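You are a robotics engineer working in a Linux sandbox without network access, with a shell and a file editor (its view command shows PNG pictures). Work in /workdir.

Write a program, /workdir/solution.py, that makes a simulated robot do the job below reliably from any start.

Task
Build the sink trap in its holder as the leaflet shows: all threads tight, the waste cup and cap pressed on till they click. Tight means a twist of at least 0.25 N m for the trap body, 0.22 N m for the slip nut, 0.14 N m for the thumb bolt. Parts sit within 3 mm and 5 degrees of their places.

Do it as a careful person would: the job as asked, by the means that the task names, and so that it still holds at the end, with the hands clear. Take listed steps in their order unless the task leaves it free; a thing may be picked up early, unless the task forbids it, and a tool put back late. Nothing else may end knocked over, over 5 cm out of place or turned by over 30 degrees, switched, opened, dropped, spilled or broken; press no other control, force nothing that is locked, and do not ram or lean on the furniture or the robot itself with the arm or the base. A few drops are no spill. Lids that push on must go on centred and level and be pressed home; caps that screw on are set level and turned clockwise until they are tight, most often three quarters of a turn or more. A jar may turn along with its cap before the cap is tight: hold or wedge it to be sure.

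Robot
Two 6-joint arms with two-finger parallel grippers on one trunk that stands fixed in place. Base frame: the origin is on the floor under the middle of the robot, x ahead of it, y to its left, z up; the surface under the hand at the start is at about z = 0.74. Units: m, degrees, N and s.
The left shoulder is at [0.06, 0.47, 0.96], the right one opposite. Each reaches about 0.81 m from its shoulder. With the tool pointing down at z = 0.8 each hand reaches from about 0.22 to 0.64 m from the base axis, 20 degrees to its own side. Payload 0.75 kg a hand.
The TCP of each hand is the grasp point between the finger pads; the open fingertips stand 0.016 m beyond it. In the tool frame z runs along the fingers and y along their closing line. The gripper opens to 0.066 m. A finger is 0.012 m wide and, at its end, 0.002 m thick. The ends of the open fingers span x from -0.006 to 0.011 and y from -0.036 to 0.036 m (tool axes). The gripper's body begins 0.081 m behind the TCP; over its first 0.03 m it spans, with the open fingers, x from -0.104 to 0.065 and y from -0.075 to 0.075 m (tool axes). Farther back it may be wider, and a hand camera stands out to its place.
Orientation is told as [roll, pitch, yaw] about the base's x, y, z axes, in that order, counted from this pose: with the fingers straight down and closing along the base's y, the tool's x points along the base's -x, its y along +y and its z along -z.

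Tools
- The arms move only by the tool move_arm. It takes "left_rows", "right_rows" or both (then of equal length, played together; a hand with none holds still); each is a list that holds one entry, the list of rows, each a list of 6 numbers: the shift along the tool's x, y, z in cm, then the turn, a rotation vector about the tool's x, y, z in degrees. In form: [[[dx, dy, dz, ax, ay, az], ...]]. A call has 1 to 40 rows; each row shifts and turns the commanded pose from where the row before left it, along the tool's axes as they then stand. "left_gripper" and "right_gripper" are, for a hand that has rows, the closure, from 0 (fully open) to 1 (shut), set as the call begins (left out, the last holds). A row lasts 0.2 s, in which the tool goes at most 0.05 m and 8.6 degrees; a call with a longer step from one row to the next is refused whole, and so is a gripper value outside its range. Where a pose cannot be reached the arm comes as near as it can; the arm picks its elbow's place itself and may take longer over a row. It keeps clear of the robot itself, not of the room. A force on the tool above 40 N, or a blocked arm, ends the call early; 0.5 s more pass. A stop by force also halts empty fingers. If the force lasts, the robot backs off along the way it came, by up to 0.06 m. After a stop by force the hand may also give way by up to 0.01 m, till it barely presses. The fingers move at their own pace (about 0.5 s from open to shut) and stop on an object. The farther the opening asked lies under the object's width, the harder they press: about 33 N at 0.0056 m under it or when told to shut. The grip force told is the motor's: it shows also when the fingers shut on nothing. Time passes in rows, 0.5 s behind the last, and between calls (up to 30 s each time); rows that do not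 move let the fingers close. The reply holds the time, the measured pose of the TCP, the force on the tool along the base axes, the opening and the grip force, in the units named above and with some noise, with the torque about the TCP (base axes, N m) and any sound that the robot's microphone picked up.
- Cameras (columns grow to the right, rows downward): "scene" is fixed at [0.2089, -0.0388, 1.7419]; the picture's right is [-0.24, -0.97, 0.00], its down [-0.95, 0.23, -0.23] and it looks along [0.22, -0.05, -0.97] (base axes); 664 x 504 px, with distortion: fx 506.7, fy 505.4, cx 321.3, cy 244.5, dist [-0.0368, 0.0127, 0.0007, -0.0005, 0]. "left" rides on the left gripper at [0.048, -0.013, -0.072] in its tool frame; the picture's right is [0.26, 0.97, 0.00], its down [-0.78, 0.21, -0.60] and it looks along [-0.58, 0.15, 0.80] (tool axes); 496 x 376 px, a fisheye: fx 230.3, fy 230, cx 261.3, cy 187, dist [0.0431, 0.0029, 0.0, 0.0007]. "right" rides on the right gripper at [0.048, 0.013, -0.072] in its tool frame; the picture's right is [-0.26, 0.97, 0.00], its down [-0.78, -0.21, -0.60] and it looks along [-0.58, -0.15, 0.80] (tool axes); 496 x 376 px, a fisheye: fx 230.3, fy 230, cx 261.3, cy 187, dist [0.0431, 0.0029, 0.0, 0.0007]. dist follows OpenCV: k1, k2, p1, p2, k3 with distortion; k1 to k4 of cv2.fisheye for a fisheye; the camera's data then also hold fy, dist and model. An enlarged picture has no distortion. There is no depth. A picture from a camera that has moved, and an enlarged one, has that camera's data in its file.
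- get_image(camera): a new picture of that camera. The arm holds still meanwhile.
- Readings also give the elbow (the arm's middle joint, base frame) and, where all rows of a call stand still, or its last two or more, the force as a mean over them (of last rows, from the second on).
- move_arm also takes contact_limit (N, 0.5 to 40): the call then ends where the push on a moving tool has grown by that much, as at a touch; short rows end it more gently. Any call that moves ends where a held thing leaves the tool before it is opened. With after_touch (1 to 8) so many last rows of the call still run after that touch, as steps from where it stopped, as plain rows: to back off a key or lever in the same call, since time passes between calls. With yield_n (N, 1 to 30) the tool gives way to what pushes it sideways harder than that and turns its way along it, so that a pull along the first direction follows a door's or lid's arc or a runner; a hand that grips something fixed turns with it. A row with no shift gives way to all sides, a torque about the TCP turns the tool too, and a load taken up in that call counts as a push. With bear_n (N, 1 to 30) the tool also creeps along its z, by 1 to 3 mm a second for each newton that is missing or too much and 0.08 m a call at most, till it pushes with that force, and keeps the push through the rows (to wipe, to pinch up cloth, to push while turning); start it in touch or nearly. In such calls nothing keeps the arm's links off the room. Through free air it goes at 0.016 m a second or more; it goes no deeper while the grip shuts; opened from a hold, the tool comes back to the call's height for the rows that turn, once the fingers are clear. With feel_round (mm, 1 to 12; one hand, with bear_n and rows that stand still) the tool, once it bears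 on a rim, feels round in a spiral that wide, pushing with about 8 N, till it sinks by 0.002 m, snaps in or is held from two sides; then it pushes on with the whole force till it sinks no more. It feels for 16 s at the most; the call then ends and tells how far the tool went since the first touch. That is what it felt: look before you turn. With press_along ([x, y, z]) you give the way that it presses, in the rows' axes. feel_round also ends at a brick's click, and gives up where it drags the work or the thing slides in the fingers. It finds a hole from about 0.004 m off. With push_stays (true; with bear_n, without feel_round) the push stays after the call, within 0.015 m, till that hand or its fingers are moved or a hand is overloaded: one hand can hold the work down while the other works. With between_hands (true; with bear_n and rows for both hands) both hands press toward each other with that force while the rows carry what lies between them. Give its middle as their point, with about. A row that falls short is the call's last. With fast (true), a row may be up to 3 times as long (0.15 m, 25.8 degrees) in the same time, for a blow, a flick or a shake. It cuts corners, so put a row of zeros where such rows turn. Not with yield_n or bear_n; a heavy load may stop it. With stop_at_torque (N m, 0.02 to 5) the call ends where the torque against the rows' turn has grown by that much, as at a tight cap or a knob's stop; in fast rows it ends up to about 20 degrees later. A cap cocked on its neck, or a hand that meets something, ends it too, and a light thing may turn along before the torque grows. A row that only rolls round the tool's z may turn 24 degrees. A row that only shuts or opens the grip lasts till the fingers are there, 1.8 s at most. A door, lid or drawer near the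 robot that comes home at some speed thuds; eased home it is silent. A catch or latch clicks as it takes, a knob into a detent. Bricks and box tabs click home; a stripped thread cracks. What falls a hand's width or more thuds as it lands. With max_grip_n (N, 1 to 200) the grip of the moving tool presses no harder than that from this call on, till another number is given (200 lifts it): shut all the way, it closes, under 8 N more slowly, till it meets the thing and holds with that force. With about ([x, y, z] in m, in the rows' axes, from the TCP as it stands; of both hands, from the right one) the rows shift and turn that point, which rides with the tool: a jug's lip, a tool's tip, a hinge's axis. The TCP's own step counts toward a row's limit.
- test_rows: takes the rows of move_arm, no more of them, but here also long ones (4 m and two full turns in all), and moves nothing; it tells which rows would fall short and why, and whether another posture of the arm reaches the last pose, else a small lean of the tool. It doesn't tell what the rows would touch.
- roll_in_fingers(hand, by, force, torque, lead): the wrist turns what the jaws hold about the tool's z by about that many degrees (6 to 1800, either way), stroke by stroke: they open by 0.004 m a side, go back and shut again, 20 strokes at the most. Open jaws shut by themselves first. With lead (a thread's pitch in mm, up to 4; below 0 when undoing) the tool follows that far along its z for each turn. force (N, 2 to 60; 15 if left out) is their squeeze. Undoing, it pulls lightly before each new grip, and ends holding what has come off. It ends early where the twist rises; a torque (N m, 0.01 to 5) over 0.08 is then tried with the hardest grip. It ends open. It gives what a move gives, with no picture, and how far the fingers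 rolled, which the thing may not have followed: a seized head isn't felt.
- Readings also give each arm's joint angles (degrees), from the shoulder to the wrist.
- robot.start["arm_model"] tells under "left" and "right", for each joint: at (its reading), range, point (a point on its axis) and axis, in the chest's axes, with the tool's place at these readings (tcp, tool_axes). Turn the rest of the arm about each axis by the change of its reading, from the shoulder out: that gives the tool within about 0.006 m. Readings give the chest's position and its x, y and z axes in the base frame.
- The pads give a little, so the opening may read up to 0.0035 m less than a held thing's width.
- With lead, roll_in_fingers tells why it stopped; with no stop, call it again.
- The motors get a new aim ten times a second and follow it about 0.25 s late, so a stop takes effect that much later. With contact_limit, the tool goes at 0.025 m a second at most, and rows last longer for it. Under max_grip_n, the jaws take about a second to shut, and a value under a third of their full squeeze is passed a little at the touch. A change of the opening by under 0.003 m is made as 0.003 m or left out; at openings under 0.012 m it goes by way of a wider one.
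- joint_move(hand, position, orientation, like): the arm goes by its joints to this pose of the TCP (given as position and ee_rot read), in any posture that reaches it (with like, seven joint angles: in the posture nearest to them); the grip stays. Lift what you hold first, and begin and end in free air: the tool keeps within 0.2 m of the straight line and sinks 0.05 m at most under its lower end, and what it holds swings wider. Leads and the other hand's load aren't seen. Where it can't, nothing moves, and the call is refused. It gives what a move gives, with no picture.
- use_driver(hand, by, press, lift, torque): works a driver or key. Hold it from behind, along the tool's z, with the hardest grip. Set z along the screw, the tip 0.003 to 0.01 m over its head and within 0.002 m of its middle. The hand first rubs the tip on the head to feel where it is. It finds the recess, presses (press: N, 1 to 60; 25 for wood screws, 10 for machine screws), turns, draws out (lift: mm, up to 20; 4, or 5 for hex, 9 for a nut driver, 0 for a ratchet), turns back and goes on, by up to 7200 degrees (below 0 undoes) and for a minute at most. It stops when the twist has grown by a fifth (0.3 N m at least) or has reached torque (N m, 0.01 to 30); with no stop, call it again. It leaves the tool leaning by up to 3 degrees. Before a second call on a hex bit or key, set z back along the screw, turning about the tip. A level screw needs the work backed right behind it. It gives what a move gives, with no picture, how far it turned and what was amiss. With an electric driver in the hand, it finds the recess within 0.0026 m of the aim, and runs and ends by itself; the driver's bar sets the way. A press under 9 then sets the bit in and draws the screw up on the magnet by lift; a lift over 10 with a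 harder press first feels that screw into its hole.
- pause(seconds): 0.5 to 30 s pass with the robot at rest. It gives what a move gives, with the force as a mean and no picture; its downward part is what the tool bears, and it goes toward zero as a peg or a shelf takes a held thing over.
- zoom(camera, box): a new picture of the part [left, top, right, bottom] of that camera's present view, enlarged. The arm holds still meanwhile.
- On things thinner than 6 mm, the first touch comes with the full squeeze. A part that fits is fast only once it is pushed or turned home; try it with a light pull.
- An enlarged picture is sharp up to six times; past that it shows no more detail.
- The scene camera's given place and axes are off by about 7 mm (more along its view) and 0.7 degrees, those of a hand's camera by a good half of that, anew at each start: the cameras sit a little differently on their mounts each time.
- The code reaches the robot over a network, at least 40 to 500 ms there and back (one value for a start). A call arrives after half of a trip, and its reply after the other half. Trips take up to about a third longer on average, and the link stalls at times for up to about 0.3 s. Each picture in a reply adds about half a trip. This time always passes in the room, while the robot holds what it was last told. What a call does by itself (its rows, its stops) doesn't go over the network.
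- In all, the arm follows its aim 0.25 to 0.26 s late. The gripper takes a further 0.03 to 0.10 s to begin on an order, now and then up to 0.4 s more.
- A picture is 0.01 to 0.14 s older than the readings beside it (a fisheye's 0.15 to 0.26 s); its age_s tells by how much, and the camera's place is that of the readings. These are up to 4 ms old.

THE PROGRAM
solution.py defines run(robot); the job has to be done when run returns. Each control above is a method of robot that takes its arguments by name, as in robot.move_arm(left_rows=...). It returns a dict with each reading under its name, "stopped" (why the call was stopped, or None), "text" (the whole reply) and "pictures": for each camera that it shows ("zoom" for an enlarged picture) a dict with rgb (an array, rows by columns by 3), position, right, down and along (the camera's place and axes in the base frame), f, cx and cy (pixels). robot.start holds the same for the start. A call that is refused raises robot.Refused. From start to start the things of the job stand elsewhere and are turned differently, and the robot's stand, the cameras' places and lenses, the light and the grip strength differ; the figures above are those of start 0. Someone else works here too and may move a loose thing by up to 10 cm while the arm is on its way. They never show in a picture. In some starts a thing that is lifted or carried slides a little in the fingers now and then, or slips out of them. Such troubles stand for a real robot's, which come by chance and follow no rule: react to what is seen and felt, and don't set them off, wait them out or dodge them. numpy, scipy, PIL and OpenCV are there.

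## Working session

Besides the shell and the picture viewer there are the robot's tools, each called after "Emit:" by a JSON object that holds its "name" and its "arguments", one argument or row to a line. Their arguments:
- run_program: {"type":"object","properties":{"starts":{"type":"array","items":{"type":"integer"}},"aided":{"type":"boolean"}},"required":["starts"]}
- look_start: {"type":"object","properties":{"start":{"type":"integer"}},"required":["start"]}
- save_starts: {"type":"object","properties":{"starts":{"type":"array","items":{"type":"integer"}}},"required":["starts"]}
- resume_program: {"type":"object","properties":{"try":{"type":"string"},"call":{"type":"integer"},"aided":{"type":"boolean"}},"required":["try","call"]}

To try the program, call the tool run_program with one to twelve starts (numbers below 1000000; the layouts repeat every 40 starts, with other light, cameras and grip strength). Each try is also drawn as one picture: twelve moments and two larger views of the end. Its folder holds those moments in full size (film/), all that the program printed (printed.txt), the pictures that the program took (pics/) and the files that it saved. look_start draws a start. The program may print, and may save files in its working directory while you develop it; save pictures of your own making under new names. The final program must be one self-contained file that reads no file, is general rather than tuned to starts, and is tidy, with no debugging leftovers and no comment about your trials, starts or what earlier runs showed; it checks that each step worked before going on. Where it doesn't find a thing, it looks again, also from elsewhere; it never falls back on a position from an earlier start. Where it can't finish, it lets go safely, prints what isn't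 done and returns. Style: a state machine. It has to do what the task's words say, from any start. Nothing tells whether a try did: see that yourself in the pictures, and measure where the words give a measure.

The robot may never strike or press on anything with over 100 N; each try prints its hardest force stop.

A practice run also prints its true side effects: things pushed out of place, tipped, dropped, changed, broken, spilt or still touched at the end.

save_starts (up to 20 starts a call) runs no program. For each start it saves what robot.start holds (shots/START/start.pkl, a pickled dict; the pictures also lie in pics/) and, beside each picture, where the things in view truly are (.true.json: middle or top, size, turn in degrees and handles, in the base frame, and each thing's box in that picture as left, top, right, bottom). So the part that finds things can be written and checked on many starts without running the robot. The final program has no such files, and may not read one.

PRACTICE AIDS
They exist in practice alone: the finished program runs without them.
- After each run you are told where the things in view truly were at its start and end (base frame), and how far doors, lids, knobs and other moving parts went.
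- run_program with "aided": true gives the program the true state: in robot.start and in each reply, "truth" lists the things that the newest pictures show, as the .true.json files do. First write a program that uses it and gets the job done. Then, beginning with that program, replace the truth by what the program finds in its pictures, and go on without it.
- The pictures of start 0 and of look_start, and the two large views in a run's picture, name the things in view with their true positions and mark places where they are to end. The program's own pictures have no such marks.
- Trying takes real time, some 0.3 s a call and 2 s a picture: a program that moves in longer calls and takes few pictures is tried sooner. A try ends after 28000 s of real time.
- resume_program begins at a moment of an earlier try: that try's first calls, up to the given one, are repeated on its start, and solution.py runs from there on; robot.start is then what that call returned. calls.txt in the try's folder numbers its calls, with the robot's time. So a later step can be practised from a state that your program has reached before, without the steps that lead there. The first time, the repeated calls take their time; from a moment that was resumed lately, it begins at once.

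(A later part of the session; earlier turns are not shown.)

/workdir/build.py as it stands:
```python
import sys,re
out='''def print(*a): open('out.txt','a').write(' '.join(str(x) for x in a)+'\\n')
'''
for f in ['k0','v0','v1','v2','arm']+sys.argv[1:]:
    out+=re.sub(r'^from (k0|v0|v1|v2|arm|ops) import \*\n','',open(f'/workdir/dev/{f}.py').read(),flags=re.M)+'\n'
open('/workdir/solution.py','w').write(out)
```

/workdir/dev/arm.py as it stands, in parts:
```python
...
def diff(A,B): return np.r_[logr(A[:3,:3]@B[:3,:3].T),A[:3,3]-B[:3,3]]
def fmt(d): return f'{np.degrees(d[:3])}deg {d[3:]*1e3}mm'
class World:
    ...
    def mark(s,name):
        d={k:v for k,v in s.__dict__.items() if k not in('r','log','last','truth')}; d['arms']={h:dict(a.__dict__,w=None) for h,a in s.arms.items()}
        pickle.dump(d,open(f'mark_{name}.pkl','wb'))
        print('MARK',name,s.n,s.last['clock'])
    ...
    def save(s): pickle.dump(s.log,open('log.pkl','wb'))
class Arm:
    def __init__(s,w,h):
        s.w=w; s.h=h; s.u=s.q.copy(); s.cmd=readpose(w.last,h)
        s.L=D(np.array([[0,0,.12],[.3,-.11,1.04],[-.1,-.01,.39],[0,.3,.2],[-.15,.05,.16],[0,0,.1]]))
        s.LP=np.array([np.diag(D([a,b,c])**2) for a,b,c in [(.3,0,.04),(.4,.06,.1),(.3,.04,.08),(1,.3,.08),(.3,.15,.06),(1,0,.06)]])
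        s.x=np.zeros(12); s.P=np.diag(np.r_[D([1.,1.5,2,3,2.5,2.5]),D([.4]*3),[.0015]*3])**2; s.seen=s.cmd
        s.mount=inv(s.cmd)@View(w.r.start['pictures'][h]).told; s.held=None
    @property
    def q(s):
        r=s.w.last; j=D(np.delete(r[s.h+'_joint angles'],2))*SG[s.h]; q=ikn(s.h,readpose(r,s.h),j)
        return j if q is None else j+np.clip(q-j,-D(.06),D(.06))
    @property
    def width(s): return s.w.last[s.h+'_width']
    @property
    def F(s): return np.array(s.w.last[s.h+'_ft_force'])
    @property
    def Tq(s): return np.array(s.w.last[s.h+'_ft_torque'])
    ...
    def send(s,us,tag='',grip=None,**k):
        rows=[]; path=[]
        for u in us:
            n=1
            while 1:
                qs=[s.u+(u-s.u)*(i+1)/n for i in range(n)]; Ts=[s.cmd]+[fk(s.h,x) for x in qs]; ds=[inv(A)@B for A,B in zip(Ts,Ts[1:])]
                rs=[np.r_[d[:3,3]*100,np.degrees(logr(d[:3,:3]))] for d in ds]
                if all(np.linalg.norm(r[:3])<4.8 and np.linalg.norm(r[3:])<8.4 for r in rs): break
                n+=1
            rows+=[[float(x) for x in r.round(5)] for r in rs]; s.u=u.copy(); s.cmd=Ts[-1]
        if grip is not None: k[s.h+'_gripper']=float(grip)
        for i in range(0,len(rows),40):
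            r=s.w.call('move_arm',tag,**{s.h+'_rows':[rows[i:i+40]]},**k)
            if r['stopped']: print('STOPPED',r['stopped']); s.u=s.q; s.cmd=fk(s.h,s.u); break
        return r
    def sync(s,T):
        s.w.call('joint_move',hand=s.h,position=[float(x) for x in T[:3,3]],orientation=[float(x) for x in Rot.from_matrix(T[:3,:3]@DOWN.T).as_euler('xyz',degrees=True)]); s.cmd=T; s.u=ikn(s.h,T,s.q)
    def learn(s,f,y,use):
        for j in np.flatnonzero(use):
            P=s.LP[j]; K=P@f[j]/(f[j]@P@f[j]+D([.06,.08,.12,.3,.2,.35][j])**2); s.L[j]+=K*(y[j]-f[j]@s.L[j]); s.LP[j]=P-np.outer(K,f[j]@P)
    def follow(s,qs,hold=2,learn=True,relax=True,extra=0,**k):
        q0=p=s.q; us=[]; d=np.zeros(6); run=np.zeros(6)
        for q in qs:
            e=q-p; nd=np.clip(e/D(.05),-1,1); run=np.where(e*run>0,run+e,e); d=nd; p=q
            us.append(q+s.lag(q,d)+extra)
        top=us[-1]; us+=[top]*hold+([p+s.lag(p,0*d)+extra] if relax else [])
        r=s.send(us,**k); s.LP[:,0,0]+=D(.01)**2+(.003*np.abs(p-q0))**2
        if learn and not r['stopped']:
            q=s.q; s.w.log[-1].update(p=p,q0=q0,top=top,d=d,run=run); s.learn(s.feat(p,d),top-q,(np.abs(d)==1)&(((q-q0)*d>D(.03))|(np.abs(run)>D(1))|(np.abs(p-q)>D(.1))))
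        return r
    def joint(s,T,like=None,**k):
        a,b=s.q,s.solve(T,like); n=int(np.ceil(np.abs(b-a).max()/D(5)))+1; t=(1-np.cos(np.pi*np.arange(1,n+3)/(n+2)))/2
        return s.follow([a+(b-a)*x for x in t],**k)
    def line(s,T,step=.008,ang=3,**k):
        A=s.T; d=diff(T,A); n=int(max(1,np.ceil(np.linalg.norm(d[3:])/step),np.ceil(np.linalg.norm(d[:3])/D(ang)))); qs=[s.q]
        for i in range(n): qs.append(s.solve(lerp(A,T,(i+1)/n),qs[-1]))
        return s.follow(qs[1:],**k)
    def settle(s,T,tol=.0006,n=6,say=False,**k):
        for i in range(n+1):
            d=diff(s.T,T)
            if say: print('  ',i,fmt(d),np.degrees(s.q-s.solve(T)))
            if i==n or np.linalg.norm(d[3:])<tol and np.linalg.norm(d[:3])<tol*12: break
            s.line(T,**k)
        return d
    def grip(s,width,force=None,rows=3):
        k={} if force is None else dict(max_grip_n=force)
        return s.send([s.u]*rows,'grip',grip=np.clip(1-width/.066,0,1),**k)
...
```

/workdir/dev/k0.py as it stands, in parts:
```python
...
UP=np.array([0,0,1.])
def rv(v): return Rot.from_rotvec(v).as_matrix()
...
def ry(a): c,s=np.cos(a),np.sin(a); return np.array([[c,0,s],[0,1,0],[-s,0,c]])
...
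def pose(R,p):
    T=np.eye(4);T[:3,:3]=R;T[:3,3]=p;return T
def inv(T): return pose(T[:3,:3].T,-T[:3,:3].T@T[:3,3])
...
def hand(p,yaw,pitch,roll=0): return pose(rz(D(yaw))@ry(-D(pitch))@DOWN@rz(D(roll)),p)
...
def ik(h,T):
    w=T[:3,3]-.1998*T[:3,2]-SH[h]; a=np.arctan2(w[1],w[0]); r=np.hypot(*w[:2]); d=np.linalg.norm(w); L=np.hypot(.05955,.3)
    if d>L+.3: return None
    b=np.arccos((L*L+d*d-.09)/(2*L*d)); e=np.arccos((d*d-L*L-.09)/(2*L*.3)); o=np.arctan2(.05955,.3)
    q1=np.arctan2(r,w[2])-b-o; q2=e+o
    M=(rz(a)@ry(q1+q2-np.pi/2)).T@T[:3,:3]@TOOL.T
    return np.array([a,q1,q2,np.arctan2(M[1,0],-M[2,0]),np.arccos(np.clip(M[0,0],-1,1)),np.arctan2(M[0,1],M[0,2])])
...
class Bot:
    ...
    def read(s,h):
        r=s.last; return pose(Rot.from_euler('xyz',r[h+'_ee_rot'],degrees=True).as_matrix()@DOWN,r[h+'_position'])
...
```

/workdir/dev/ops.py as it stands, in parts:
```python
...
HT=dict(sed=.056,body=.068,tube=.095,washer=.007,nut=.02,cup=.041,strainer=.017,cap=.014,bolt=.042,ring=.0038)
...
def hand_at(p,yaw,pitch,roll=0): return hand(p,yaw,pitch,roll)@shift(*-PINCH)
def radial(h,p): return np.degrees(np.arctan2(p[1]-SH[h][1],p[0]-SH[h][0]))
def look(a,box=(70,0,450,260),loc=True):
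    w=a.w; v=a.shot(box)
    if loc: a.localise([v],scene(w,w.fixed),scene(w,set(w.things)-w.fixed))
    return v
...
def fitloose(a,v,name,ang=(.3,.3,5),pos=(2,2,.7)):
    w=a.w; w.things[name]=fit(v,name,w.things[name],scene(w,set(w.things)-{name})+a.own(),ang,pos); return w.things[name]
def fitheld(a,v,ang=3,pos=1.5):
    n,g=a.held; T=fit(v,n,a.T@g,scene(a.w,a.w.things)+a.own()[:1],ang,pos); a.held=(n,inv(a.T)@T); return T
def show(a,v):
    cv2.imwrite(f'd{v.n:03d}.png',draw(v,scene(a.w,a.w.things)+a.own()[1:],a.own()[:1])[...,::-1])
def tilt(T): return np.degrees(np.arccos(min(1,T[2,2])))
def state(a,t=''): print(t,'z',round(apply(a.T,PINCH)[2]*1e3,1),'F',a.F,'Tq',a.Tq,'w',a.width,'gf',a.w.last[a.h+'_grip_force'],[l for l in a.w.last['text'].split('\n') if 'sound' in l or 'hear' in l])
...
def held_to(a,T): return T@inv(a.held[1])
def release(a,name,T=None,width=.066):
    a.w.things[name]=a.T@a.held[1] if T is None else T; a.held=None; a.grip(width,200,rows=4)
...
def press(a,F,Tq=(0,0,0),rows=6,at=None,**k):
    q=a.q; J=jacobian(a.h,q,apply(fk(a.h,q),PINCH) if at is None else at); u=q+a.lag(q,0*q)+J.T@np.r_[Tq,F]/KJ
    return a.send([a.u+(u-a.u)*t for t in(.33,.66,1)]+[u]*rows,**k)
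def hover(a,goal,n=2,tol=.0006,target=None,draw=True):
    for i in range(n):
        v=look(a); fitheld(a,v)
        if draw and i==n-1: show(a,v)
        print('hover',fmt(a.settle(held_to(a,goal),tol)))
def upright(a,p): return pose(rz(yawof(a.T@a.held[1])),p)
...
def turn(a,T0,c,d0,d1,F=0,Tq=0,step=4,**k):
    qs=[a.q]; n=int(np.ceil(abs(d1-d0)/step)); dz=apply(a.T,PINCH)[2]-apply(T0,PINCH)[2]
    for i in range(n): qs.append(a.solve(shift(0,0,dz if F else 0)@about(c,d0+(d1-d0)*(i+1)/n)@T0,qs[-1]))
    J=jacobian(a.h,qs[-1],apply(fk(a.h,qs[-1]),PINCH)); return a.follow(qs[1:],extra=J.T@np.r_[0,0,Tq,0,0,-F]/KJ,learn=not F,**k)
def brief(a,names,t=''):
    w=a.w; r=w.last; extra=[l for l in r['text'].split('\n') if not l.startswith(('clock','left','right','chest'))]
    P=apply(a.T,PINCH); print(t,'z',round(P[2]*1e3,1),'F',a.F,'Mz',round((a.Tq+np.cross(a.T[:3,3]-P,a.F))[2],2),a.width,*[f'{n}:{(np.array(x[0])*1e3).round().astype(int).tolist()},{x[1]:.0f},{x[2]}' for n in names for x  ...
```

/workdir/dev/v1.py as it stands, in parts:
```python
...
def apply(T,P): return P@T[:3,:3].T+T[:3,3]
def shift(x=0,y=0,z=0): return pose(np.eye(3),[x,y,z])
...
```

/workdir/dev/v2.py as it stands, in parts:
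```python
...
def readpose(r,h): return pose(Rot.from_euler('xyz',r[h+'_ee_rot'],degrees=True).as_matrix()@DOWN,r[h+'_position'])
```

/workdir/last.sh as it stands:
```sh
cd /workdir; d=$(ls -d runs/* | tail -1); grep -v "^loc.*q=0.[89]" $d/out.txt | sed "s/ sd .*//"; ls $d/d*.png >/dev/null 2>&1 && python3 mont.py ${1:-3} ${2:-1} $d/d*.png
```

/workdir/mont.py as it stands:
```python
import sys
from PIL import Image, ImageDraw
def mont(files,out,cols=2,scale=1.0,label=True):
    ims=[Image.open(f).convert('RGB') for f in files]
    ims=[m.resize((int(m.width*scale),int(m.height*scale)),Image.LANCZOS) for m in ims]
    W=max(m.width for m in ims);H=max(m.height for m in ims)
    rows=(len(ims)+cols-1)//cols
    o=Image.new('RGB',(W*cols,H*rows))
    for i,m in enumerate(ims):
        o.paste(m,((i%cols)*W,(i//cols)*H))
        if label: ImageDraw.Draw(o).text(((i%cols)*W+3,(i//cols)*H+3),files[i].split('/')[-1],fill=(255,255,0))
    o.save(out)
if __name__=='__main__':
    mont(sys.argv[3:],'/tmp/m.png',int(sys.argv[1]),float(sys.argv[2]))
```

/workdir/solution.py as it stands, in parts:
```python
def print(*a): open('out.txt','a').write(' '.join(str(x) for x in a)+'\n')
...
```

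```bash
cd /workdir; python3 - <<'E'
s=open('dev/arm.py').read()
s=s.replace("""        s.L=D(np.array([[0,0,.12],[.3,-.11,1.04],[-.1,-.01,.39],[0,.3,.2],[-.15,.05,.16],[0,0,.1]]))
        s.LP=np.array([np.diag(D([a,b,c])**2) for a,b,c in [(.3,0,.04),(.4,.06,.1),(.3,.04,.08),(1,.3,.08),(.3,.15,.06),(1,0,.06)]])
""","        s.reset()\n")
s=s.replace("    @property\n    def q(s):","""    def reset(s):
        s.L=D(np.array([[0,0,.14],[-.4,-.125,1.02],[-.15,0,.38],[-.05,-.3,.17],[-.1,-.1,.14],[0,0,.12]]))
        s.LP=np.array([np.diag(D([a,b,c])**2) for a,b,c in [(.15,0,.02),(.3,.03,.05),(.2,.03,.04),(.2,.3,.03),(.2,.2,.03),(.2,0,.03)]])
    @property
    def q(s):""")
s=s.replace("""P=s.LP[j]; K=P@f[j]/(f[j]@P@f[j]+D([.06,.08,.12,.3,.2,.35][j])**2); s.L[j]+=K*(y[j]-f[j]@s.L[j]);""","""P=s.LP[j]; S=f[j]@P@f[j]+D([.08,.13,.2,.25,.15,.3][j])**2; K=P@f[j]/S; s.L[j]+=K*np.clip(y[j]-f[j]@s.L[j],-2*S**.5,2*S**.5);""")
s=s.replace("""            if r['stopped']: print""","""            if 'out of reach' in r['text']: print(r['text'][-300:]); raise RuntimeError
            if r['stopped']: print""")
s=s.replace("        for q in qs:\n            e=q-p;","        if min(q[4] for q in qs)<D(10): print('SINGULAR',np.degrees(qs[-1])); raise RuntimeError\n        for q in qs:\n            e=q-p;")
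open('dev/arm.py','w').write(s)
s=open('dev/ops.py').read()
s+='''def pick2(a,name,h,pitch,yaw,open=.066,width=0,off=(0,0,0),ang=(.3,.3,5),pos=(2,2,.7),force=200):
    w=a.w; up=HT[name.rstrip('12')]-h
    def G():
        T=w.things[name]; z=T[:3,2]; k=np.cross(UP,z); R=rv(k/max(1e-9,np.linalg.norm(k))*np.arccos(min(1,z[2])))
        return pose(R,T[:3,3])@hand_at(np.array([0,0,h])+off,yaw,pitch)
    a.joint(shift(0,0,up+.06)@G()); v=look(a); w.fixed.discard(name); fitloose(a,v,name,ang,pos); a.line(shift(0,0,up+.02)@G(),grip=1-open/.066); v=look(a); fitloose(a,v,name,np.minimum(ang,2),np.minimum(pos,1)); show(a,v)
    a.settle(shift(0,0,up+.004)@G(),.0012); print('at',fmt(a.settle(G(),.0009))); T0=a.T
    a.grip(width,force,rows=6); state(a,'gripped'); a.held=(name.rstrip('12'),inv(a.T)@w.things.pop(name))
'''
open('dev/ops.py','w').write(s)
E
cat > dev/x14.py <<'E'
def run(robot):
    w=World(robot,'/workdir/runs/018_start4/mark_i.pkl'); L,R=w.arms['left'],w.arms['right']
    try:
        for a in (L,R): a.reset()
        L.sync(shift(0,0,.03)@readpose(w.last,'left')); R.sync(readpose(w.last,'right'))
        a=L; top=apply(w.things['tube'],np.array([0,0,.095])); yaw=radial('left',top)-25
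        a.joint(hand_at([.4,.12,.98],-75,30)); pick2(a,'washer',.004,30,-75,open=.055,width=.036); a.line(shift(0,0,.05)@a.T); v=look(a); print(tilt(fitheld(a,v))); show(a,v); N=['washer','tube']; brief(a,N); w.mark('j')
        a.line(shift(0,0,.15)@a.T,step=.02); a.joint(hand_at(top+[0,0,.03],yaw,30)); goal=upright(a,top+[0,0,.012]); hover(a,goal,1); goal[2,3]-=.009; hover(a,goal,2); w.mark('k')
        for z in (-.008,-.02,-.03,-.04,-.05,-.058,-.064):
            g=held_to(a,shift(0,0,z)@goal); a.line(g,learn=False); brief(a,N,z)
            if diff(a.T,g)[5]>.004: break
        for f in (5,0): press(a,(0,0,-f)); brief(a,N,f)
        release(a,'washer',width=.055); a.line(shift(0,0,.07)@a.T); v=look(a); T=fitloose(a,v,'washer',(3,3,0.1),2); show(a,v); brief(a,N); print(T[:3,3]*1e3)
        a.joint(hand([.4,.35,1.05],0,20)); w.mark('l')
    finally: w.save()
E
python3 build.py ops x14
```

```text
(no output)
```

Emit:
{"name": "resume_program", "arguments": {
  "try": "018_start4",
  "call": 305,
  "aided": true
}}

```text
start 4: the program ran to its end; ended at 679 s after 43 calls; force stops 0; side effects: none; picture: runs/021_start4/film.png
truly, at the start (base frame, m): sediment cup middle [0.553, 0.11, 0.776], turned -90.0 degrees; sealing ring middle [0.458, 0.11, 0.757], turned -90.0 degrees; dip tube middle [0.338, 0.184, 0.795], turned -66.0 degrees; red washer middle [0.377, 0.082, 0.751], turned 8.0 degrees; sealing ring middle [0.458, -0.14, 0.757], turned -90.0 degrees; waste strainer middle [0.554, -0.291, 0.754], turned 92.0 degrees; trap body middle [0.538, 0.205, 0.782], turned -90.0 degrees; slip nut middle [0.324, -0.06, 0.757], turned -32.0 degrees; waste cup middle [0.553, -0.14, 0.768], turned -90.0 degrees; thumb bolt middle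 [0.402, -0.028, 0.758], turned 80.0 degrees; waste cap middle [0.372, -0.243, 0.755], turned -166.0 degrees; blue work board middle [0.468, -0.015, 0.751], turned -90.0 degrees; trap holder middle [0.503, -0.015, 0.762], turned -90.0 degrees
truly, at the end (base frame, m): sediment cup middle [0.504, -0.015, 0.786], turned -90.0 degrees; sealing ring middle [0.504, -0.014, 0.804], turned -91.0 degrees; dip tube middle [0.504, -0.015, 0.886], turned -83.0 degrees; red washer middle [0.505, -0.016, 0.877], turned 9.0 degrees; sealing ring middle [0.459, -0.14, 0.757], turned -90.0 degrees; waste strainer middle [0.555, -0.292, 0.753], turned 90.0 degrees; trap body middle [0.489, -0.017, 0.84], turned -83.0 degrees; slip nut middle [0.323, -0.06, 0.757], turned -32.0 degrees; waste cup middle [0.554, -0.14, 0.768], turned -90.0 degrees; thumb bolt middle [0.403, -0.026, 0.758], turned 71.0 degrees; waste cap middle [0.373, -0.243, 0.755], turned -166.0 degrees
```

```bash
cd /workdir; sh last.sh 3 1
```

```text
fit washer #310 q=0.90 n=90 [-0.02 -0.02  0.  ]deg [-0.5  -0.56  0.25]mm
fit washer #312 q=0.88 n=130 [-0.07 -0.02 -0.  ]deg [-0.09  0.13  0.34]mm
at [ 0.03 -0.22  0.25]deg [0.73 0.26 0.22]mm
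gripped z 751.9 F [ 1.6 -0.8 -0.3] Tq [ 0.   -0.06  0.02] w 0.0389 gf 14.4 []
fit washer #322 q=0.90 n=127 [-0.43  0.13 -0.  ]deg [-0.1   0.15 -0.21]mm
0.7049957724201342
 z 801.9 F [ 2.3 -1.7 -0.1] Mz -0.02 0.0389 washer:[377, 82, 802],8,0 tube:[505, -15, 886],-83,0
MARK j 322 626.0
fit washer #325 q=0.89 n=125 [-0.02  0.14  0.  ]deg [-0.03 -0.06 -0.1 ]mm
hover [ 0.18 -0.06 -0.03]deg [ 0.29  0.28 -0.39]mm
fit washer #328 q=0.89 n=124 [ 0.08 -0.11 -0.  ]deg [0.04 0.05 0.02]mm
hover [ 0.12 -0.05  0.17]deg [0.48 0.85 0.57]mm
fit washer #335 q=0.89 n=123 [0.02 0.01 0.  ]deg [-0.01 -0.01  0.03]mm
hover [0.13 0.03 0.  ]deg [ 0.44  0.27 -0.31]mm
MARK k 337 653.6
-0.008 z 930.6 F [ 7.2 -6.8  1.8] Mz -0.06 0.0389 washer:[505, -16, 929],11,0 tube:[505, -15, 886],-83,0
-0.02 z 919.6 F [-3.9  3.2 -2.1] Mz 0.02 0.0389 washer:[504, -15, 919],11,0 tube:[505, -15, 886],-83,0
-0.03 z 909.3 F [-0.4  0.6 -0.1] Mz 0.03 0.0389 washer:[504, -16, 909],11,0 tube:[504, -15, 886],-83,0
-0.04 z 900.1 F [ 3.9 -3.6  0.4] Mz 0.01 0.0389 washer:[504, -15, 899],11,0 tube:[504, -15, 886],-83,0
-0.05 z 896.3 F [-5.   4.9 -2. ] Mz 0.04 0.0389 washer:[504, -15, 896],10,0 tube:[505, -15, 886],-83,0
5 z 894.4 F [0.9 0.7 0.2] Mz -0.01 0.0389 washer:[504, -13, 894],10,1 tube:[504, -14, 887],-83,1
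0 z 893.6 F [ 5.1 -5.7  1.2] Mz -0.01 0.0389 washer:[503, -13, 893],10,1 tube:[504, -14, 887],-83,2
fit washer #347 q=0.78 n=85 [-1.45 -0.73 -0.  ]deg [-0.38  3.02 -1.08]mm
 z 971.0 F [-6.5  5.3 -1.7] Mz 0.05 0.0548 washer:[505, -16, 877],9,0 tube:[504, -15, 886],-83,0
[501.08 -10.38 888.42]
MARK l 348 678.7
```

```bash
cd /workdir/dev; python3 - <<'E'
from arm import *
L=pickle.load(open('../runs/021_start4/log.pkl','rb'))
pq=None
for e in L:
    if e['name']=='move_arm' and e['n']>=329:
        q=e['q']['left']; print(e['n'],len(e['k']['left_rows'][0]),'q',np.degrees(q),'dq',np.degrees(q-pq) if pq is not None else '','u-q',np.degrees(e['u']['left']-q),e['r']['left_ft_force'])
        pq=q
E
```

```text
329 5 q [-42.73  52.46  31.61 -15.12  72.14  33.04] dq  u-q [-0.04 -2.11 -0.09 -0.07 -0.51 -0.04] [1.9, -2.9, 0.4]
330 4 q [-42.73  52.57  30.61 -15.15  72.45  33.04] dq [-0.    0.11 -1.   -0.03  0.31  0.  ] u-q [-0.04 -2.26  0.9  -0.04 -0.87 -0.03] [-0.4, 1.0, -1.0]
331 4 q [-42.72  52.35  31.56 -15.21  71.84  33.24] dq [ 0.01 -0.22  0.95 -0.07 -0.61  0.2 ] u-q [-0.05 -2.1   0.03  0.02 -0.31 -0.23] [6.7, -6.8, 1.9]
332 4 q [-42.68  52.36  31.74 -15.13  71.72  33.28] dq [ 0.05  0.01  0.18  0.08 -0.12  0.04] u-q [-0.09 -2.13 -0.16 -0.06 -0.19 -0.28] [6.6, -7.9, 2.2]
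333 4 q [-42.86  52.04  31.76 -15.06  71.84  33.15] dq [-0.18 -0.32  0.02  0.08  0.12 -0.13] u-q [ 0.09 -1.82 -0.18 -0.13 -0.31 -0.16] [6.2, -4.6, 1.4]
334 4 q [-42.7   52.14  31.56 -14.93  71.94  32.96] dq [ 0.16  0.1  -0.2   0.12  0.1  -0.19] u-q [-0.05 -1.9  -0.   -0.26 -0.41  0.03] [-5.1, 4.5, -3.0]
336 4 q [-42.72  52.54  32.46 -15.26  71.14  33.34] dq [-0.03  0.4   0.9  -0.33 -0.8   0.38] u-q [-0.01 -2.32 -0.84  0.03  0.25 -0.26] [7.8, -5.9, 0.9]
337 5 q [-42.69  52.44  31.16 -15.06  72.04  33.16] dq [ 0.04 -0.1  -1.3   0.2   0.9  -0.18] u-q [-0.05 -2.26  0.42 -0.16 -0.61 -0.09] [3.1, -2.9, 0.6]
338 4 q [-42.76  51.94  34.16 -15.29  69.54  33.35] dq [-0.08 -0.5   3.   -0.23 -2.5   0.19] u-q [ 0.03 -2.18 -0.23 -0.12  0.01  0.24] [7.2, -6.8, 1.8]
339 5 q [-42.74  51.65  36.74 -15.44  67.57  34.02] dq [ 0.02 -0.29  2.58 -0.15 -1.97  0.67] u-q [ 0.01 -2.22  0.11 -0.24 -0.53  0.27] [-3.9, 3.2, -2.1]
340 5 q [-42.75  51.25  39.53 -15.89  65.09  34.88] dq [-0.01 -0.4   2.79 -0.45 -2.48  0.86] u-q [ 0.02 -1.9  -0.61 -0.03  0.03 -0.03] [-0.4, 0.6, -0.1]
341 4 q [-42.67  51.08  41.66 -16.21  63.14  35.85] dq [ 0.09 -0.17  2.13 -0.32 -1.95  0.97] u-q [-0.07 -1.67 -0.93  0.04  0.19 -0.45] [3.9, -3.6, 0.4]
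342 5 q [-42.66  51.46  41.64 -16.36  62.86  36.11] dq [ 0.01  0.38 -0.02 -0.15 -0.28  0.26] u-q [-0.07 -1.89  0.67 -0.06 -1.23 -0.18] [-5.0, 4.9, -2.0]
343 9 q [-42.64  51.44  41.84 -15.93  63.11  36.15] dq [ 0.02 -0.02  0.2   0.43  0.25  0.03] u-q [-0.04 -1.03  0.21 -0.02 -0.41 -0.17] [0.9, 0.7, 0.2]
344 9 q [-42.69  51.31  42.26 -16.05  62.86  36.24] dq [-0.05 -0.13  0.42 -0.11 -0.25  0.09] u-q [ 0.03 -1.9  -0.42  0.03 -0.07 -0.23] [5.1, -5.7, 1.2]
345 4 q [-42.66  51.33  42.27 -16.15  62.91  36.31] dq [ 0.03  0.02  0.01 -0.11  0.05  0.07] u-q [ 0.   -1.92 -0.43  0.14 -0.12 -0.3 ] [1.7, -1.2, 0.3]
346 12 q [-42.7   53.46  23.46 -14.72  78.59  31.98] dq [ -0.03   2.13 -18.81   1.43  15.68  -4.32] u-q [ 0.01 -0.98 -0.78  0.04 -0.12 -0.21] [-6.5, 5.3, -1.7]
348 23 q [-23.24 -11.15 106.22   8.26  67.36 -24.24] dq [ 19.46 -64.62  82.76  22.98 -11.24 -56.22] u-q [ 0.   -0.49 -0.15 -0.13 -0.17  0.09] [-0.4, 0.3, 0.4]
```

View /tmp/m.png

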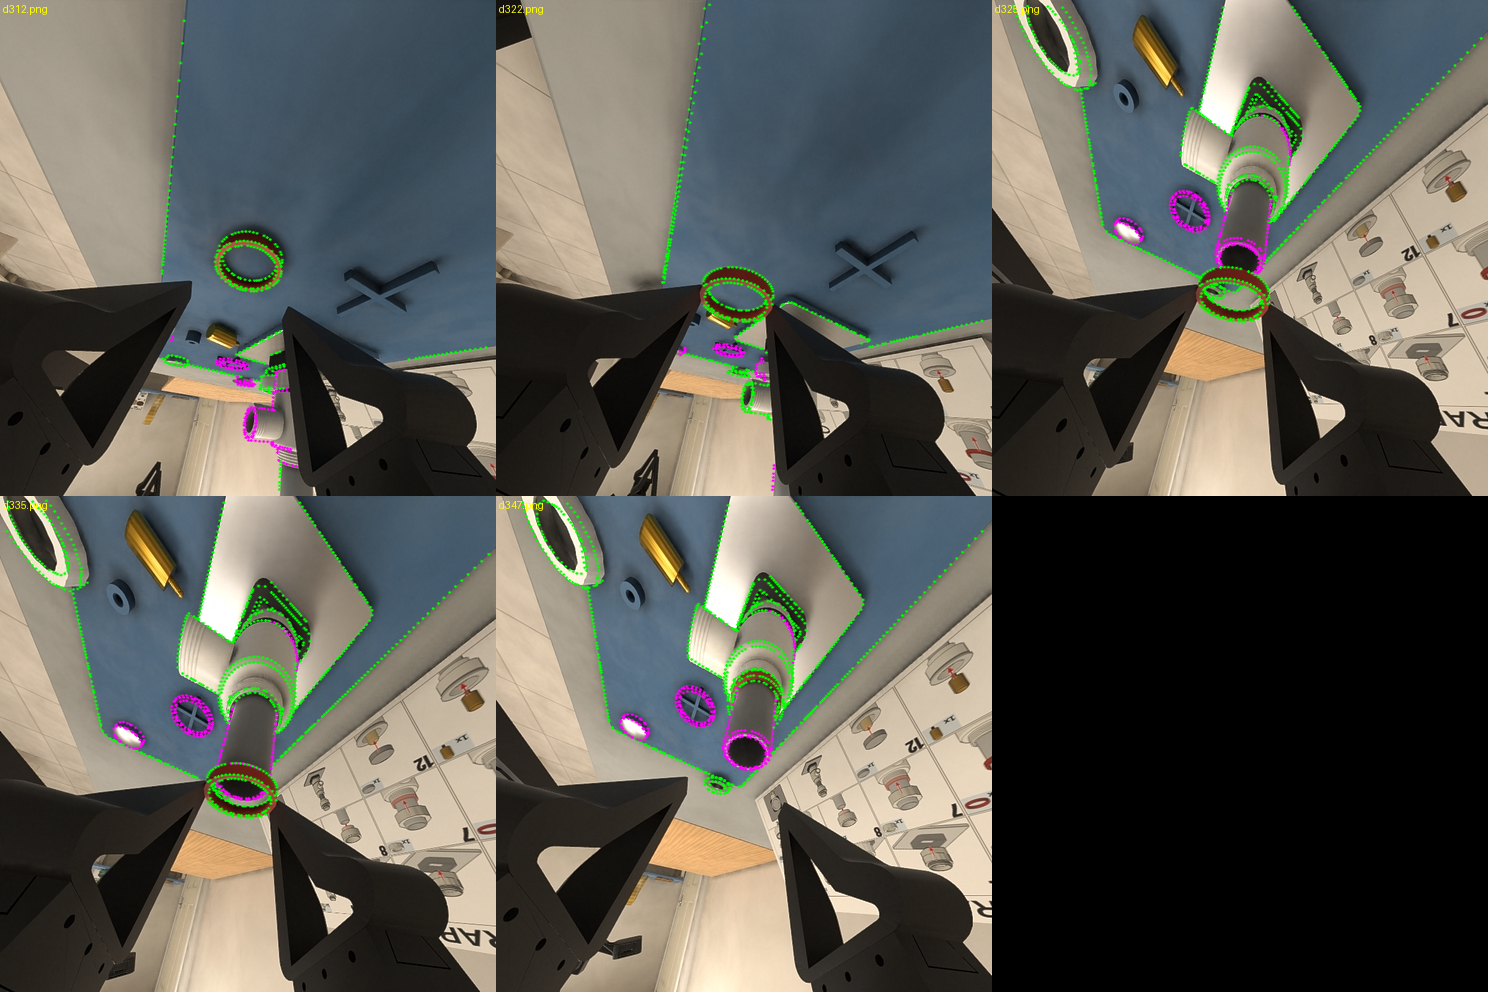

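```bash
cd /workdir; cat runs/019_start0/out.txt | cut -c1-260; tail -3 runs/021_start4/calls.txt | cut -c1-200;  python3 - <<'E'
import pickle
L=pickle.load(open('runs/021_start4/log.pkl','rb'))
print(L[-8]['r']['text']); print(L[-8]['r'].keys())
E
```

```text
r.1 [0.   0.03 0.  ]deg [0.19 0.29 0.7 ]mm | after zero [0.   0.01 0.  ]deg [0.14 0.3  0.5 ]mm
r.3 [0.   0.01 0.  ]deg [0.15 0.14 0.36]mm | after zero [0.   0.02 0.  ]deg [0.13 0.14 0.3 ]mm
r1 [0.1  0.12 0.13]deg [0.35 0.23 0.4 ]mm | after zero [0.09 0.08 0.13]deg [0.24 0.23 0.5 ]mm
r5 [0.09 0.07 0.09]deg [0.35 0.49 0.27]mm | after zero [0.11 0.05 0.08]deg [0.25 0.47 0.42]mm
outback [0.07 0.07 0.1 ]deg [0.16 0.27 0.19]mm | after zero [0.08 0.06 0.11]deg [0.14 0.19 0.21]mm
r2+tiny [0.08 0.06 0.21]deg [0.23 0.12 0.33]mm | after zero [0.07 0.08 0.21]deg [0.26 0.12 0.49]mm
20x.1 [0.06 0.1  0.15]deg [0.34 0.2  0.6 ]mm | after zero [0.04 0.07 0.11]deg [0.26 0.09 0.67]mm
y5 [0.03 0.08 0.01]deg [0.31 0.47 0.48]mm | after zero [0.03 0.09 0.02]deg [0.35 0.48 0.57]mm
y30 [0.03 0.13 0.01]deg [0.36 1.06 1.07]mm | after zero [0.03 0.16 0.01]deg [0.47 1.11 1.13]mm
joint_move [0.08 0.18 0.01]deg [0.38 0.23 1.05]mm [ 0.55 -0.48  0.99] 6.900000000000034 orce: [1.1, 0.1, 0.8]
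right_ft_torque: [0.04, 0.04, -0.01]
right_width: 0.0659
right_grip_force: 0.1
right_joint angles: [-1.5, 20.1, 0.0, 75.5, 0.4, 75.2, -1.5]
right_elbow: [0.2191, -0.474, 1.2211]
chest position: [-0.0, -0.0, 0.9601]
chest axes: [[1.0, 0.0, 0.0], [0.0, 1.0, 0.0], [0.0, 0.0, 1.0]]
346 672.5 s move_arm
347 672.8 s zoom
348 678.7 s move_arm
clock: 660.1
left_position: [0.5061, -0.0088, 0.9125]
left_ee_rot: [0.2, -28.7, -74.3]
left_ft_force: [3.9, -3.6, 0.4]
left_ft_torque: [0.02, 0.04, 0.01]
left_width: 0.0389
left_grip_force: 15.0
left_joint angles: [42.7, 51.1, 0.0, 41.6, 16.2, 63.2, -35.8]
left_elbow: [0.2591, 0.2862, 1.102]
right_position: [0.4185, -0.4202, 0.9948]
right_ee_rot: [0.8, -9.2, -0.1]
right_ft_force: [-0.3, -0.6, 0.3]
right_ft_torque: [0.01, 0.0, 0.03]
right_width: 0.0659
right_grip_force: 0.1
right_joint angles: [8.2, -3.9, 0.0, 107.8, -0.5, 67.0, 8.3]
right_elbow: [0.098, -0.464, 1.2632]
left joints allow a turn about the tool's z of: [140.0, -210.0]
chest position: [-0.0, -0.0, 0.96]
chest axes: [[1.0, 0.0, 0.0], [0.0, 1.0, 0.0], [0.0, 0.0, 1.0]]
dict_keys(['stopped', 'text', 'clock', 'left_position', 'left_ee_rot', 'left_ft_force', 'left_ft_torque', 'left_width', 'left_grip_force', 'left_joint angles', 'left_elbow', 'right_position', 'right_ee_rot', 'right_ft_force', 'right_ft_torque', 'right_width', 'right_grip_force', 'right_joint angles', 'right_elbow', "left joints allow a turn about the tool's z of", 'chest position', 'chest axes', 'truth'])
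```

```bash
cd /workdir; cat > dev/x15.py <<'E'
def run(robot):
    w=World(robot,'/workdir/runs/021_start4/mark_l.pkl'); L,R=w.arms['left'],w.arms['right']
    try:
        w.things['washer']=w.things['body']@shift(0,0,.068)
        a=R; a.joint(hand_at([.45,-.15,.93],40,30)); look(a); top=apply(w.things['tube'],np.array([0,0,.095])); yaw=radial('right',top)
        w.things['nut']=pose(ry(-D(18)),[.327,-.06,.7475]); pick2(a,'nut',.010,15,20,ang=(8,8,10),pos=(2,2,2)); a.line(shift(0,0,.05)@a.T); v=look(a); print(tilt(fitheld(a,v))); show(a,v); N=['nut','washer','body']; brief(a,N); w.mark('m')
        print('pitch in part',np.degrees(np.arccos(-a.held[1][2,2])))
        a.line(shift(0,0,.15)@a.T,step=.02); a.joint(hand_at(top+[0,0,.04],yaw+35,35)); goal=upright(a,top+[0,0,.012]); hover(a,goal,1); goal[2,3]-=.009; hover(a,goal,2); w.mark('n')
        for z in (-.008,-.02,-.03,-.04,-.05,-.056,-.062,-.066):
            g=held_to(a,shift(0,0,z)@goal); a.line(g,learn=False); brief(a,N,z)
        for f in (5,): press(a,(0,0,-f)); brief(a,N,f)
        T0=a.T; c=top
        for i in range(5): turn(a,T0,c,-14*i,-14*i-14,F=4,relax=False); brief(a,N,i)
        press(a,(0,0,0)); v=look(a); fitheld(a,v); show(a,v); release(a,'nut'); brief(a,N,'rel'); w.mark('o')
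    finally: w.save()
E
python3 build.py ops x15
```

```text
(no output)
```

Emit:
{"name": "resume_program", "arguments": {
  "try": "021_start4",
  "call": 348,
  "aided": true
}}

```text
start 4: the program crashed; ended at 715 s after 16 calls; force stops 0; side effects: bt nut is still touched; picture: runs/022_start4/film.png
truly, at the start (base frame, m): sediment cup middle [0.553, 0.11, 0.776], turned -90.0 degrees; sealing ring middle [0.458, 0.11, 0.757], turned -90.0 degrees; dip tube middle [0.338, 0.184, 0.795], turned -66.0 degrees; red washer middle [0.377, 0.082, 0.751], turned 8.0 degrees; sealing ring middle [0.458, -0.14, 0.757], turned -90.0 degrees; waste strainer middle [0.554, -0.291, 0.754], turned 92.0 degrees; trap body middle [0.538, 0.205, 0.782], turned -90.0 degrees; slip nut middle [0.324, -0.06, 0.757], turned -32.0 degrees; waste cup middle [0.553, -0.14, 0.768], turned -90.0 degrees; thumb bolt middle [0.402, -0.028, 0.758], turned 80.0 degrees; waste cap middle [0.372, -0.243, 0.755], turned -166.0 degrees; blue work board middle [0.468, -0.015, 0.751], turned -90.0 degrees; trap holder middle [0.503, -0.015, 0.762], turned -90.0 degrees
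truly, at the end (base frame, m): sediment cup middle [0.504, -0.015, 0.786], turned -90.0 degrees; sealing ring middle [0.504, -0.014, 0.804], turned -91.0 degrees; dip tube middle [0.504, -0.015, 0.886], turned -83.0 degrees; red washer middle [0.505, -0.016, 0.877], turned 9.0 degrees; sealing ring middle [0.459, -0.14, 0.757], turned -90.0 degrees; waste strainer middle [0.555, -0.292, 0.753], turned 90.0 degrees; trap body middle [0.489, -0.017, 0.84], turned -83.0 degrees; slip nut middle [0.503, -0.018, 0.974], turned 29.0 degrees; waste cup middle [0.554, -0.14, 0.768], turned -90.0 degrees; thumb bolt middle [0.403, -0.026, 0.758], turned 71.0 degrees; waste cap middle [0.373, -0.243, 0.755], turned -166.0 degrees; trap holder middle [0.504, -0.016, 0.762], turned -90.0 degrees; blue work board middle [0.469, -0.015, 0.751], turned -90.0 degrees; sink trap leaflet middle [0.76, -0.09, 0.873], turned -89.0 degrees
Traceback (most recent call last):
  File "solution.py", line 470, in run
    a.line(shift(0,0,.15)@a.T,step=.02); a.joint(hand_at(top+[0,0,.04],yaw+35,35)); goal=upright(a,top+[0,0,.012]); hover(a,goal,1); goal[2,3]-=.009; hover(a,goal,2); w.mark('n')
                                                                                                                    ~~~~~^^^^^^^^^^
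  File "solution.py", line 444, in hover
    print('hover',fmt(a.settle(held_to(a,goal),tol)))
                      ~~~~~~~~^^^^^^^^^^^^^^^^^^^^^
  File "solution.py", line 357, in settle
    s.line(T,**k)
    ~~~~~~^^^^^^^
  File "solution.py", line 350, in line
    for i in range(n): qs.append(s.solve(lerp(A,T,(i+1)/n),qs[-1]))
                                 ~~~~~~~^^^^^^^^^^^^^^^^^^^^^^^^^^
  File "solution.py", line 309, in solve
    q=ikn(s.h,twist(T,-s.x[6:]),(s.q if like is None else like)+s.x[:6]); assert q is not None,'unreachable'
                                                                                 ^^^^^^^^^^^^^
AssertionError: unreachable
```

```bash
cd /workdir; sh last.sh 3 .8 | sed 's/.*joints allow.*//'
```

```text
fit nut #352 q=0.88 n=143 [  4.9    0.38 -14.23]deg [-1.6   0.24  0.07]mm
fit nut #354 q=0.89 n=145 [-0.13  0.09 -0.54]deg [ 0.06 -0.29  0.08]mm
at [ 0.29 -0.04  0.2 ]deg [0.16 0.77 0.24]mm
gripped z 757.5 F [0.1 0.9 0.1] Tq [-0.02  0.02 -0.01] w 0.0477 gf 31.1 []
fit nut #361 q=0.88 n=141 [-0.14  1.14 -0.14]deg [-0.84 -0.16  0.2 ]mm
16.27964682850738
 z 807.3 F [-0.8  0.   0. ] Mz -0.07 0.0477 nut:[321, -60, 807],-31,16 washer:[505, -16, 877],9,0 body:[489, -17, 840],-83,0
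MARK m 361 704.3
pitch in part 16.30072732870634
loc right #364 q=0.79 n=547 [ 0.2  -0.    0.17]deg [-1.58 -0.73 -0.66]mm
fit nut #364 q=0.85 n=142 [-0.25  0.17 -0.09]deg [-0.11 -0.29 -0.07]mm
```

```bash
cd /workdir; sed -i "s/pick2(a,'nut',.010,15,20,/pick2(a,'nut',.010,35,80,/; s/hand_at(\[.45,-.15,.93\],40,30)/hand_at([.4,-.15,.93],80,30)/" dev/x15.py; sed -i "s/if not l.startswith(('clock'/if 'joints allow' not in l and not l.startswith(('clock'/" dev/ops.py; python3 build.py ops x15
```

```text
(no output)
```

Emit:
{"name": "resume_program", "arguments": {
  "try": "021_start4",
  "call": 348,
  "aided": true
}}

```text
start 4: the program crashed; ended at 684 s after 2 calls; force stops 0; side effects: none; picture: runs/023_start4/film.png
truly, at the start (base frame, m): sediment cup middle [0.553, 0.11, 0.776], turned -90.0 degrees; sealing ring middle [0.458, 0.11, 0.757], turned -90.0 degrees; dip tube middle [0.338, 0.184, 0.795], turned -66.0 degrees; red washer middle [0.377, 0.082, 0.751], turned 8.0 degrees; sealing ring middle [0.458, -0.14, 0.757], turned -90.0 degrees; waste strainer middle [0.554, -0.291, 0.754], turned 92.0 degrees; trap body middle [0.538, 0.205, 0.782], turned -90.0 degrees; slip nut middle [0.324, -0.06, 0.757], turned -32.0 degrees; waste cup middle [0.553, -0.14, 0.768], turned -90.0 degrees; thumb bolt middle [0.402, -0.028, 0.758], turned 80.0 degrees; waste cap middle [0.372, -0.243, 0.755], turned -166.0 degrees; blue work board middle [0.468, -0.015, 0.751], turned -90.0 degrees; trap holder middle [0.503, -0.015, 0.762], turned -90.0 degrees
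truly, at the end (base frame, m): sediment cup middle [0.504, -0.015, 0.786], turned -90.0 degrees; sealing ring middle [0.504, -0.014, 0.804], turned -91.0 degrees; dip tube middle [0.504, -0.015, 0.886], turned -83.0 degrees; red washer middle [0.505, -0.016, 0.877], turned 9.0 degrees; sealing ring middle [0.459, -0.14, 0.757], turned -90.0 degrees; waste strainer middle [0.555, -0.292, 0.753], turned 90.0 degrees; trap body middle [0.489, -0.017, 0.84], turned -83.0 degrees; slip nut middle [0.323, -0.06, 0.757], turned -32.0 degrees; waste cup middle [0.554, -0.14, 0.768], turned -90.0 degrees; thumb bolt middle [0.403, -0.026, 0.758], turned 71.0 degrees; waste cap middle [0.373, -0.243, 0.755], turned -166.0 degrees; blue work board middle [0.469, -0.015, 0.751], turned -90.0 degrees; trap holder middle [0.504, -0.016, 0.762], turned -90.0 degrees; sink trap leaflet middle [0.76, -0.09, 0.873], turned -89.0 degrees
Traceback (most recent call last):
  File "solution.py", line 468, in run
    w.things['nut']=pose(ry(-D(18)),[.327,-.06,.7475]); pick2(a,'nut',.010,35,80,ang=(8,8,10),pos=(2,2,2)); a.line(shift(0,0,.05)@a.T); v=look(a); print(tilt(fitheld(a,v))); show(a,v); N=['nut','washer','body']; brief(a,N); w.mark('m')
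                                                        ~~~~~^^^^^^^^^^^^^^^^^^^^^^^^^^^^^^^^^^^^^^^^^^^^^
  File "solution.py", line 459, in pick2
    a.joint(shift(0,0,up+.06)@G()); v=look(a); w.fixed.discard(name); fitloose(a,v,name,ang,pos); a.line(shift(0,0,up+.02)@G(),grip=1-open/.066); v=look(a); fitloose(a,v,name,np.minimum(ang,2),np.minimum(pos,1)); show(a,v)
    ~~~~~~~^^^^^^^^^^^^^^^^^^^^^^^
  File "solution.py", line 347, in joint
    return s.follow([a+(b-a)*x for x in t],**k)
           ~~~~~~~~^^^^^^^^^^^^^^^^^^^^^^^^^^^^
  File "solution.py", line 336, in follow
    if min(q[4] for q in qs)<D(10): print('SINGULAR',np.degrees(qs[-1])); raise RuntimeError
                                                                          ^^^^^^^^^^^^^^^^^^
RuntimeError
```

```bash
cd /workdir; sh last.sh 3 .8
```

```text
SINGULAR [ 57.18  20.01 120.16 -20.64  -1.82  -6.34]
```

```bash
cd /workdir; cat >> dev/ops.py <<'E'
def okq(a,T):
    q=ik(a.h,T); return q is not None and q[4]>D(20) and q[2]>D(38) and abs(q[3])<D(130) and abs(q[5])<D(150) and q[1]<D(66)
def chooseyaw(a,name,h,pitch,pref):
    T=a.w.things[name]; z=T[:3,2]; k=np.cross(UP,z); R=rv(k/max(1e-9,np.linalg.norm(k))*np.arccos(min(1,z[2])))
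    for y in sorted(range(-180,180,5),key=lambda y:abs(y-pref)):
        G=pose(R,T[:3,3])@hand_at([0,0,h],y,pitch)
        if okq(a,G) and okq(a,shift(0,0,.1)@G) and -G[2,2]>np.cos(D(47)): print('yaw',y); return y
E
sed -i "s/pick2(a,'nut',.010,35,80,/pick2(a,'nut',.010,35,chooseyaw(a,'nut',.01,35,90),/; s/hand_at(\[.4,-.15,.93\],80,30)/hand_at([.4,-.15,.93],80,15)/" dev/x15.py; python3 build.py ops x15;  cd dev; python3 - <<'E'
from ops import *
class A: h='right'
a=A(); a.w=A(); a.w.things={'nut':pose(ry(-D(18)),[.327,-.06,.7475])}
for p in(90,0): chooseyaw(a,'nut',.01,35,p)
E
```

```text
yaw 115
yaw 115
```

Emit:
{"name": "resume_program", "arguments": {
  "try": "021_start4",
  "call": 348,
  "aided": true
}}

```text
start 4: the program ran to its end; ended at 773 s after 52 calls; force stops 0; side effects: none; picture: runs/024_start4/film.png
truly, at the start (base frame, m): sediment cup middle [0.553, 0.11, 0.776], turned -90.0 degrees; sealing ring middle [0.458, 0.11, 0.757], turned -90.0 degrees; dip tube middle [0.338, 0.184, 0.795], turned -66.0 degrees; red washer middle [0.377, 0.082, 0.751], turned 8.0 degrees; sealing ring middle [0.458, -0.14, 0.757], turned -90.0 degrees; waste strainer middle [0.554, -0.291, 0.754], turned 92.0 degrees; trap body middle [0.538, 0.205, 0.782], turned -90.0 degrees; slip nut middle [0.324, -0.06, 0.757], turned -32.0 degrees; waste cup middle [0.553, -0.14, 0.768], turned -90.0 degrees; thumb bolt middle [0.402, -0.028, 0.758], turned 80.0 degrees; waste cap middle [0.372, -0.243, 0.755], turned -166.0 degrees; blue work board middle [0.468, -0.015, 0.751], turned -90.0 degrees; trap holder middle [0.503, -0.015, 0.762], turned -90.0 degrees
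truly, at the end (base frame, m): sediment cup middle [0.504, -0.016, 0.786], turned -90.0 degrees; sealing ring middle [0.504, -0.015, 0.804], turned -90.0 degrees; dip tube middle [0.505, -0.016, 0.886], turned -86.0 degrees; red washer middle [0.504, -0.017, 0.877], turned 3.0 degrees; sealing ring middle [0.459, -0.14, 0.757], turned -90.0 degrees; waste strainer middle [0.555, -0.292, 0.753], turned 90.0 degrees; trap body middle [0.489, -0.018, 0.84], turned -83.0 degrees; slip nut middle [0.504, -0.016, 0.882], turned -135.0 degrees; waste cup middle [0.554, -0.14, 0.768], turned -90.0 degrees; thumb bolt middle [0.403, -0.026, 0.758], turned 71.0 degrees; waste cap middle [0.373, -0.243, 0.755], turned -166.0 degrees; trap holder middle [0.504, -0.016, 0.762], turned -90.0 degrees; blue work board middle [0.469, -0.015, 0.751], turned -90.0 degrees; sink trap leaflet middle [0.76, -0.09, 0.873], turned -89.0 degrees
```

```bash
cd /workdir; sh last.sh 3 .8
```

```text
yaw 115
loc right #352 q=0.78 n=435 [0.25 0.28 0.09]deg [-0.63  1.98  0.22]mm
fit nut #352 q=0.90 n=132 [-4.21  0.5  12.63]deg [-2.09  0.23  0.14]mm
fit nut #354 q=0.89 n=137 [-0.13  0.17  0.42]deg [-0.02  0.09 -0.13]mm
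at [ 0.07 -0.06 -0.03]deg [-0.27  0.62  0.48]mm
gripped z 757.9 F [-0.2 -0.6 -0.2] Tq [ 0.   -0.05 -0.07] w 0.0481 gf 31.4 []
loc right #361 q=0.79 n=353 [0.03 0.1  0.05]deg [ 0.04 -0.37  0.47]mm
fit nut #361 q=0.84 n=131 [ 0.19 -1.63  0.7 ]deg [0.9  0.   1.04]mm
18.86727480685605
 z 808.3 F [-2.7 -2.1 -0.7] Mz -0.02 0.0481 nut:[323, -61, 808],-32,19 washer:[505, -16, 877],9,0 body:[489, -17, 840],-83,0
MARK m 361 704.2
pitch in part 35.51157996168776
fit nut #364 q=0.85 n=135 [ 0.04 -0.28 -0.14]deg [ 0.09  0.05 -0.1 ]mm
hover [-0.14 -0.   -0.11]deg [-0.26 -0.78  1.46]mm
fit nut #371 q=0.87 n=136 [ 0.01 -0.01  0.17]deg [ 0.02  0.02 -0.01]mm
hover [-0.08  0.04  0.3 ]deg [-1.48 -0.03  0.11]mm
fit nut #378 q=0.85 n=134 [-0.13  0.11  0.01]deg [-0.02 -0.02  0.01]mm
hover [-0.06  0.09 -0.07]deg [ 0.22 -0.32  0.3 ]mm
MARK n 383 741.4
-0.008 z 937.2 F [-5.1 -2.9 -1.7] Mz -0.03 0.0481 nut:[503, -17, 936],-65,1 washer:[505, -16, 877],9,0 body:[489, -17, 840],-83,0
-0.02 z 927.5 F [4.9 3.7 1.7] Mz 0.04 0.0481 nut:[505, -17, 927],-65,0 washer:[505, -16, 877],9,0 body:[489, -17, 840],-83,0
-0.03 z 923.0 F [-5.2 -4.2 -1.8] Mz 0.0 0.0481 nut:[506, -16, 922],-65,0 washer:[505, -16, 877],9,0 body:[489, -17, 840],-83,0
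-0.04 z 908.2 F [-3.  -1.8 -1.5] Mz -0.03 0.0481 nut:[506, -15, 907],-65,0 washer:[505, -16, 877],9,0 body:[489, -17, 840],-83,0
-0.05 z 899.4 F [-5.3 -3.2 -1.5] Mz -0.07 0.0481 nut:[505, -16, 898],-65,0 washer:[504, -16, 877],9,0 body:[489, -17, 840],-83,0
-0.056 z 893.5 F [0.4 1.1 0.9] Mz 0.05 0.0481 nut:[505, -16, 893],-65,0 washer:[504, -16, 877],9,0 body:[489, -17, 840],-83,0
-0.062 z 892.3 F [-0.1 -0.5  2.4] Mz 0.02 0.0481 nut:[506, -14, 891],-65,1 washer:[505, -14, 878],9,1 body:[489, -16, 840],-83,1
-0.066 z 885.1 F [-5.8 -3.8 -0.4] Mz -0.06 0.0481 nut:[505, -16, 884],-65,3 washer:[505, -16, 877],2,0 body:[489, -18, 840],-83,0
5 z 884.8 F [-1.4 -0.5  1.9] Mz -0.01 0.0481 nut:[505, -17, 884],-65,4 washer:[506, -17, 878],3,1 body:[490, -19, 840],-83,1
0 z 884.1 F [5.6 5.9 2.4] Mz 0.08 0.0481 nut:[505, -16, 883],-78,4 washer:[505, -17, 877],3,0 body:[490, -18, 840],-83,0
1 z 884.0 F [6.6 6.  2.9] Mz 0.05 0.0481 nut:[504, -16, 883],-93,3 washer:[504, -17, 877],3,0 body:[489, -18, 840],-83,0
2 z 884.0 F [-0.4  0.2  6.1] Mz -0.02 0.0481 nut:[504, -16, 883],-107,3 washer:[505, -17, 877],3,0 body:[489, -18, 840],-83,0
3 z 884.3 F [-4.7 -5.2  4.2] Mz 0.03 0.0481 nut:[505, -16, 883],-121,4 washer:[505, -16, 877],3,0 body:[490, -18, 840],-83,0
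4 z 884.3 F [-2.9 -4.6  4.1] Mz 0.11 0.0481 nut:[504, -16, 883],-135,3 washer:[504, -17, 877],3,0 body:[489, -18, 840],-83,0
loc right #399 q=0.78 n=546 [-0.54  0.07  0.01]deg [ 0.75  0.74 -0.17]mm
fit nut #399 q=0.84 n=80 [0.16 3.35 0.13]deg [-0.55  0.09 -0.11]mm
rel z 884.8 F [ 1.2  1.4 -0.6] Mz -0.05 0.0659 nut:[504, -16, 882],-135,0 washer:[504, -17, 877],3,0 body:[489, -18, 840],-83,0
MARK o 400 772.5
```

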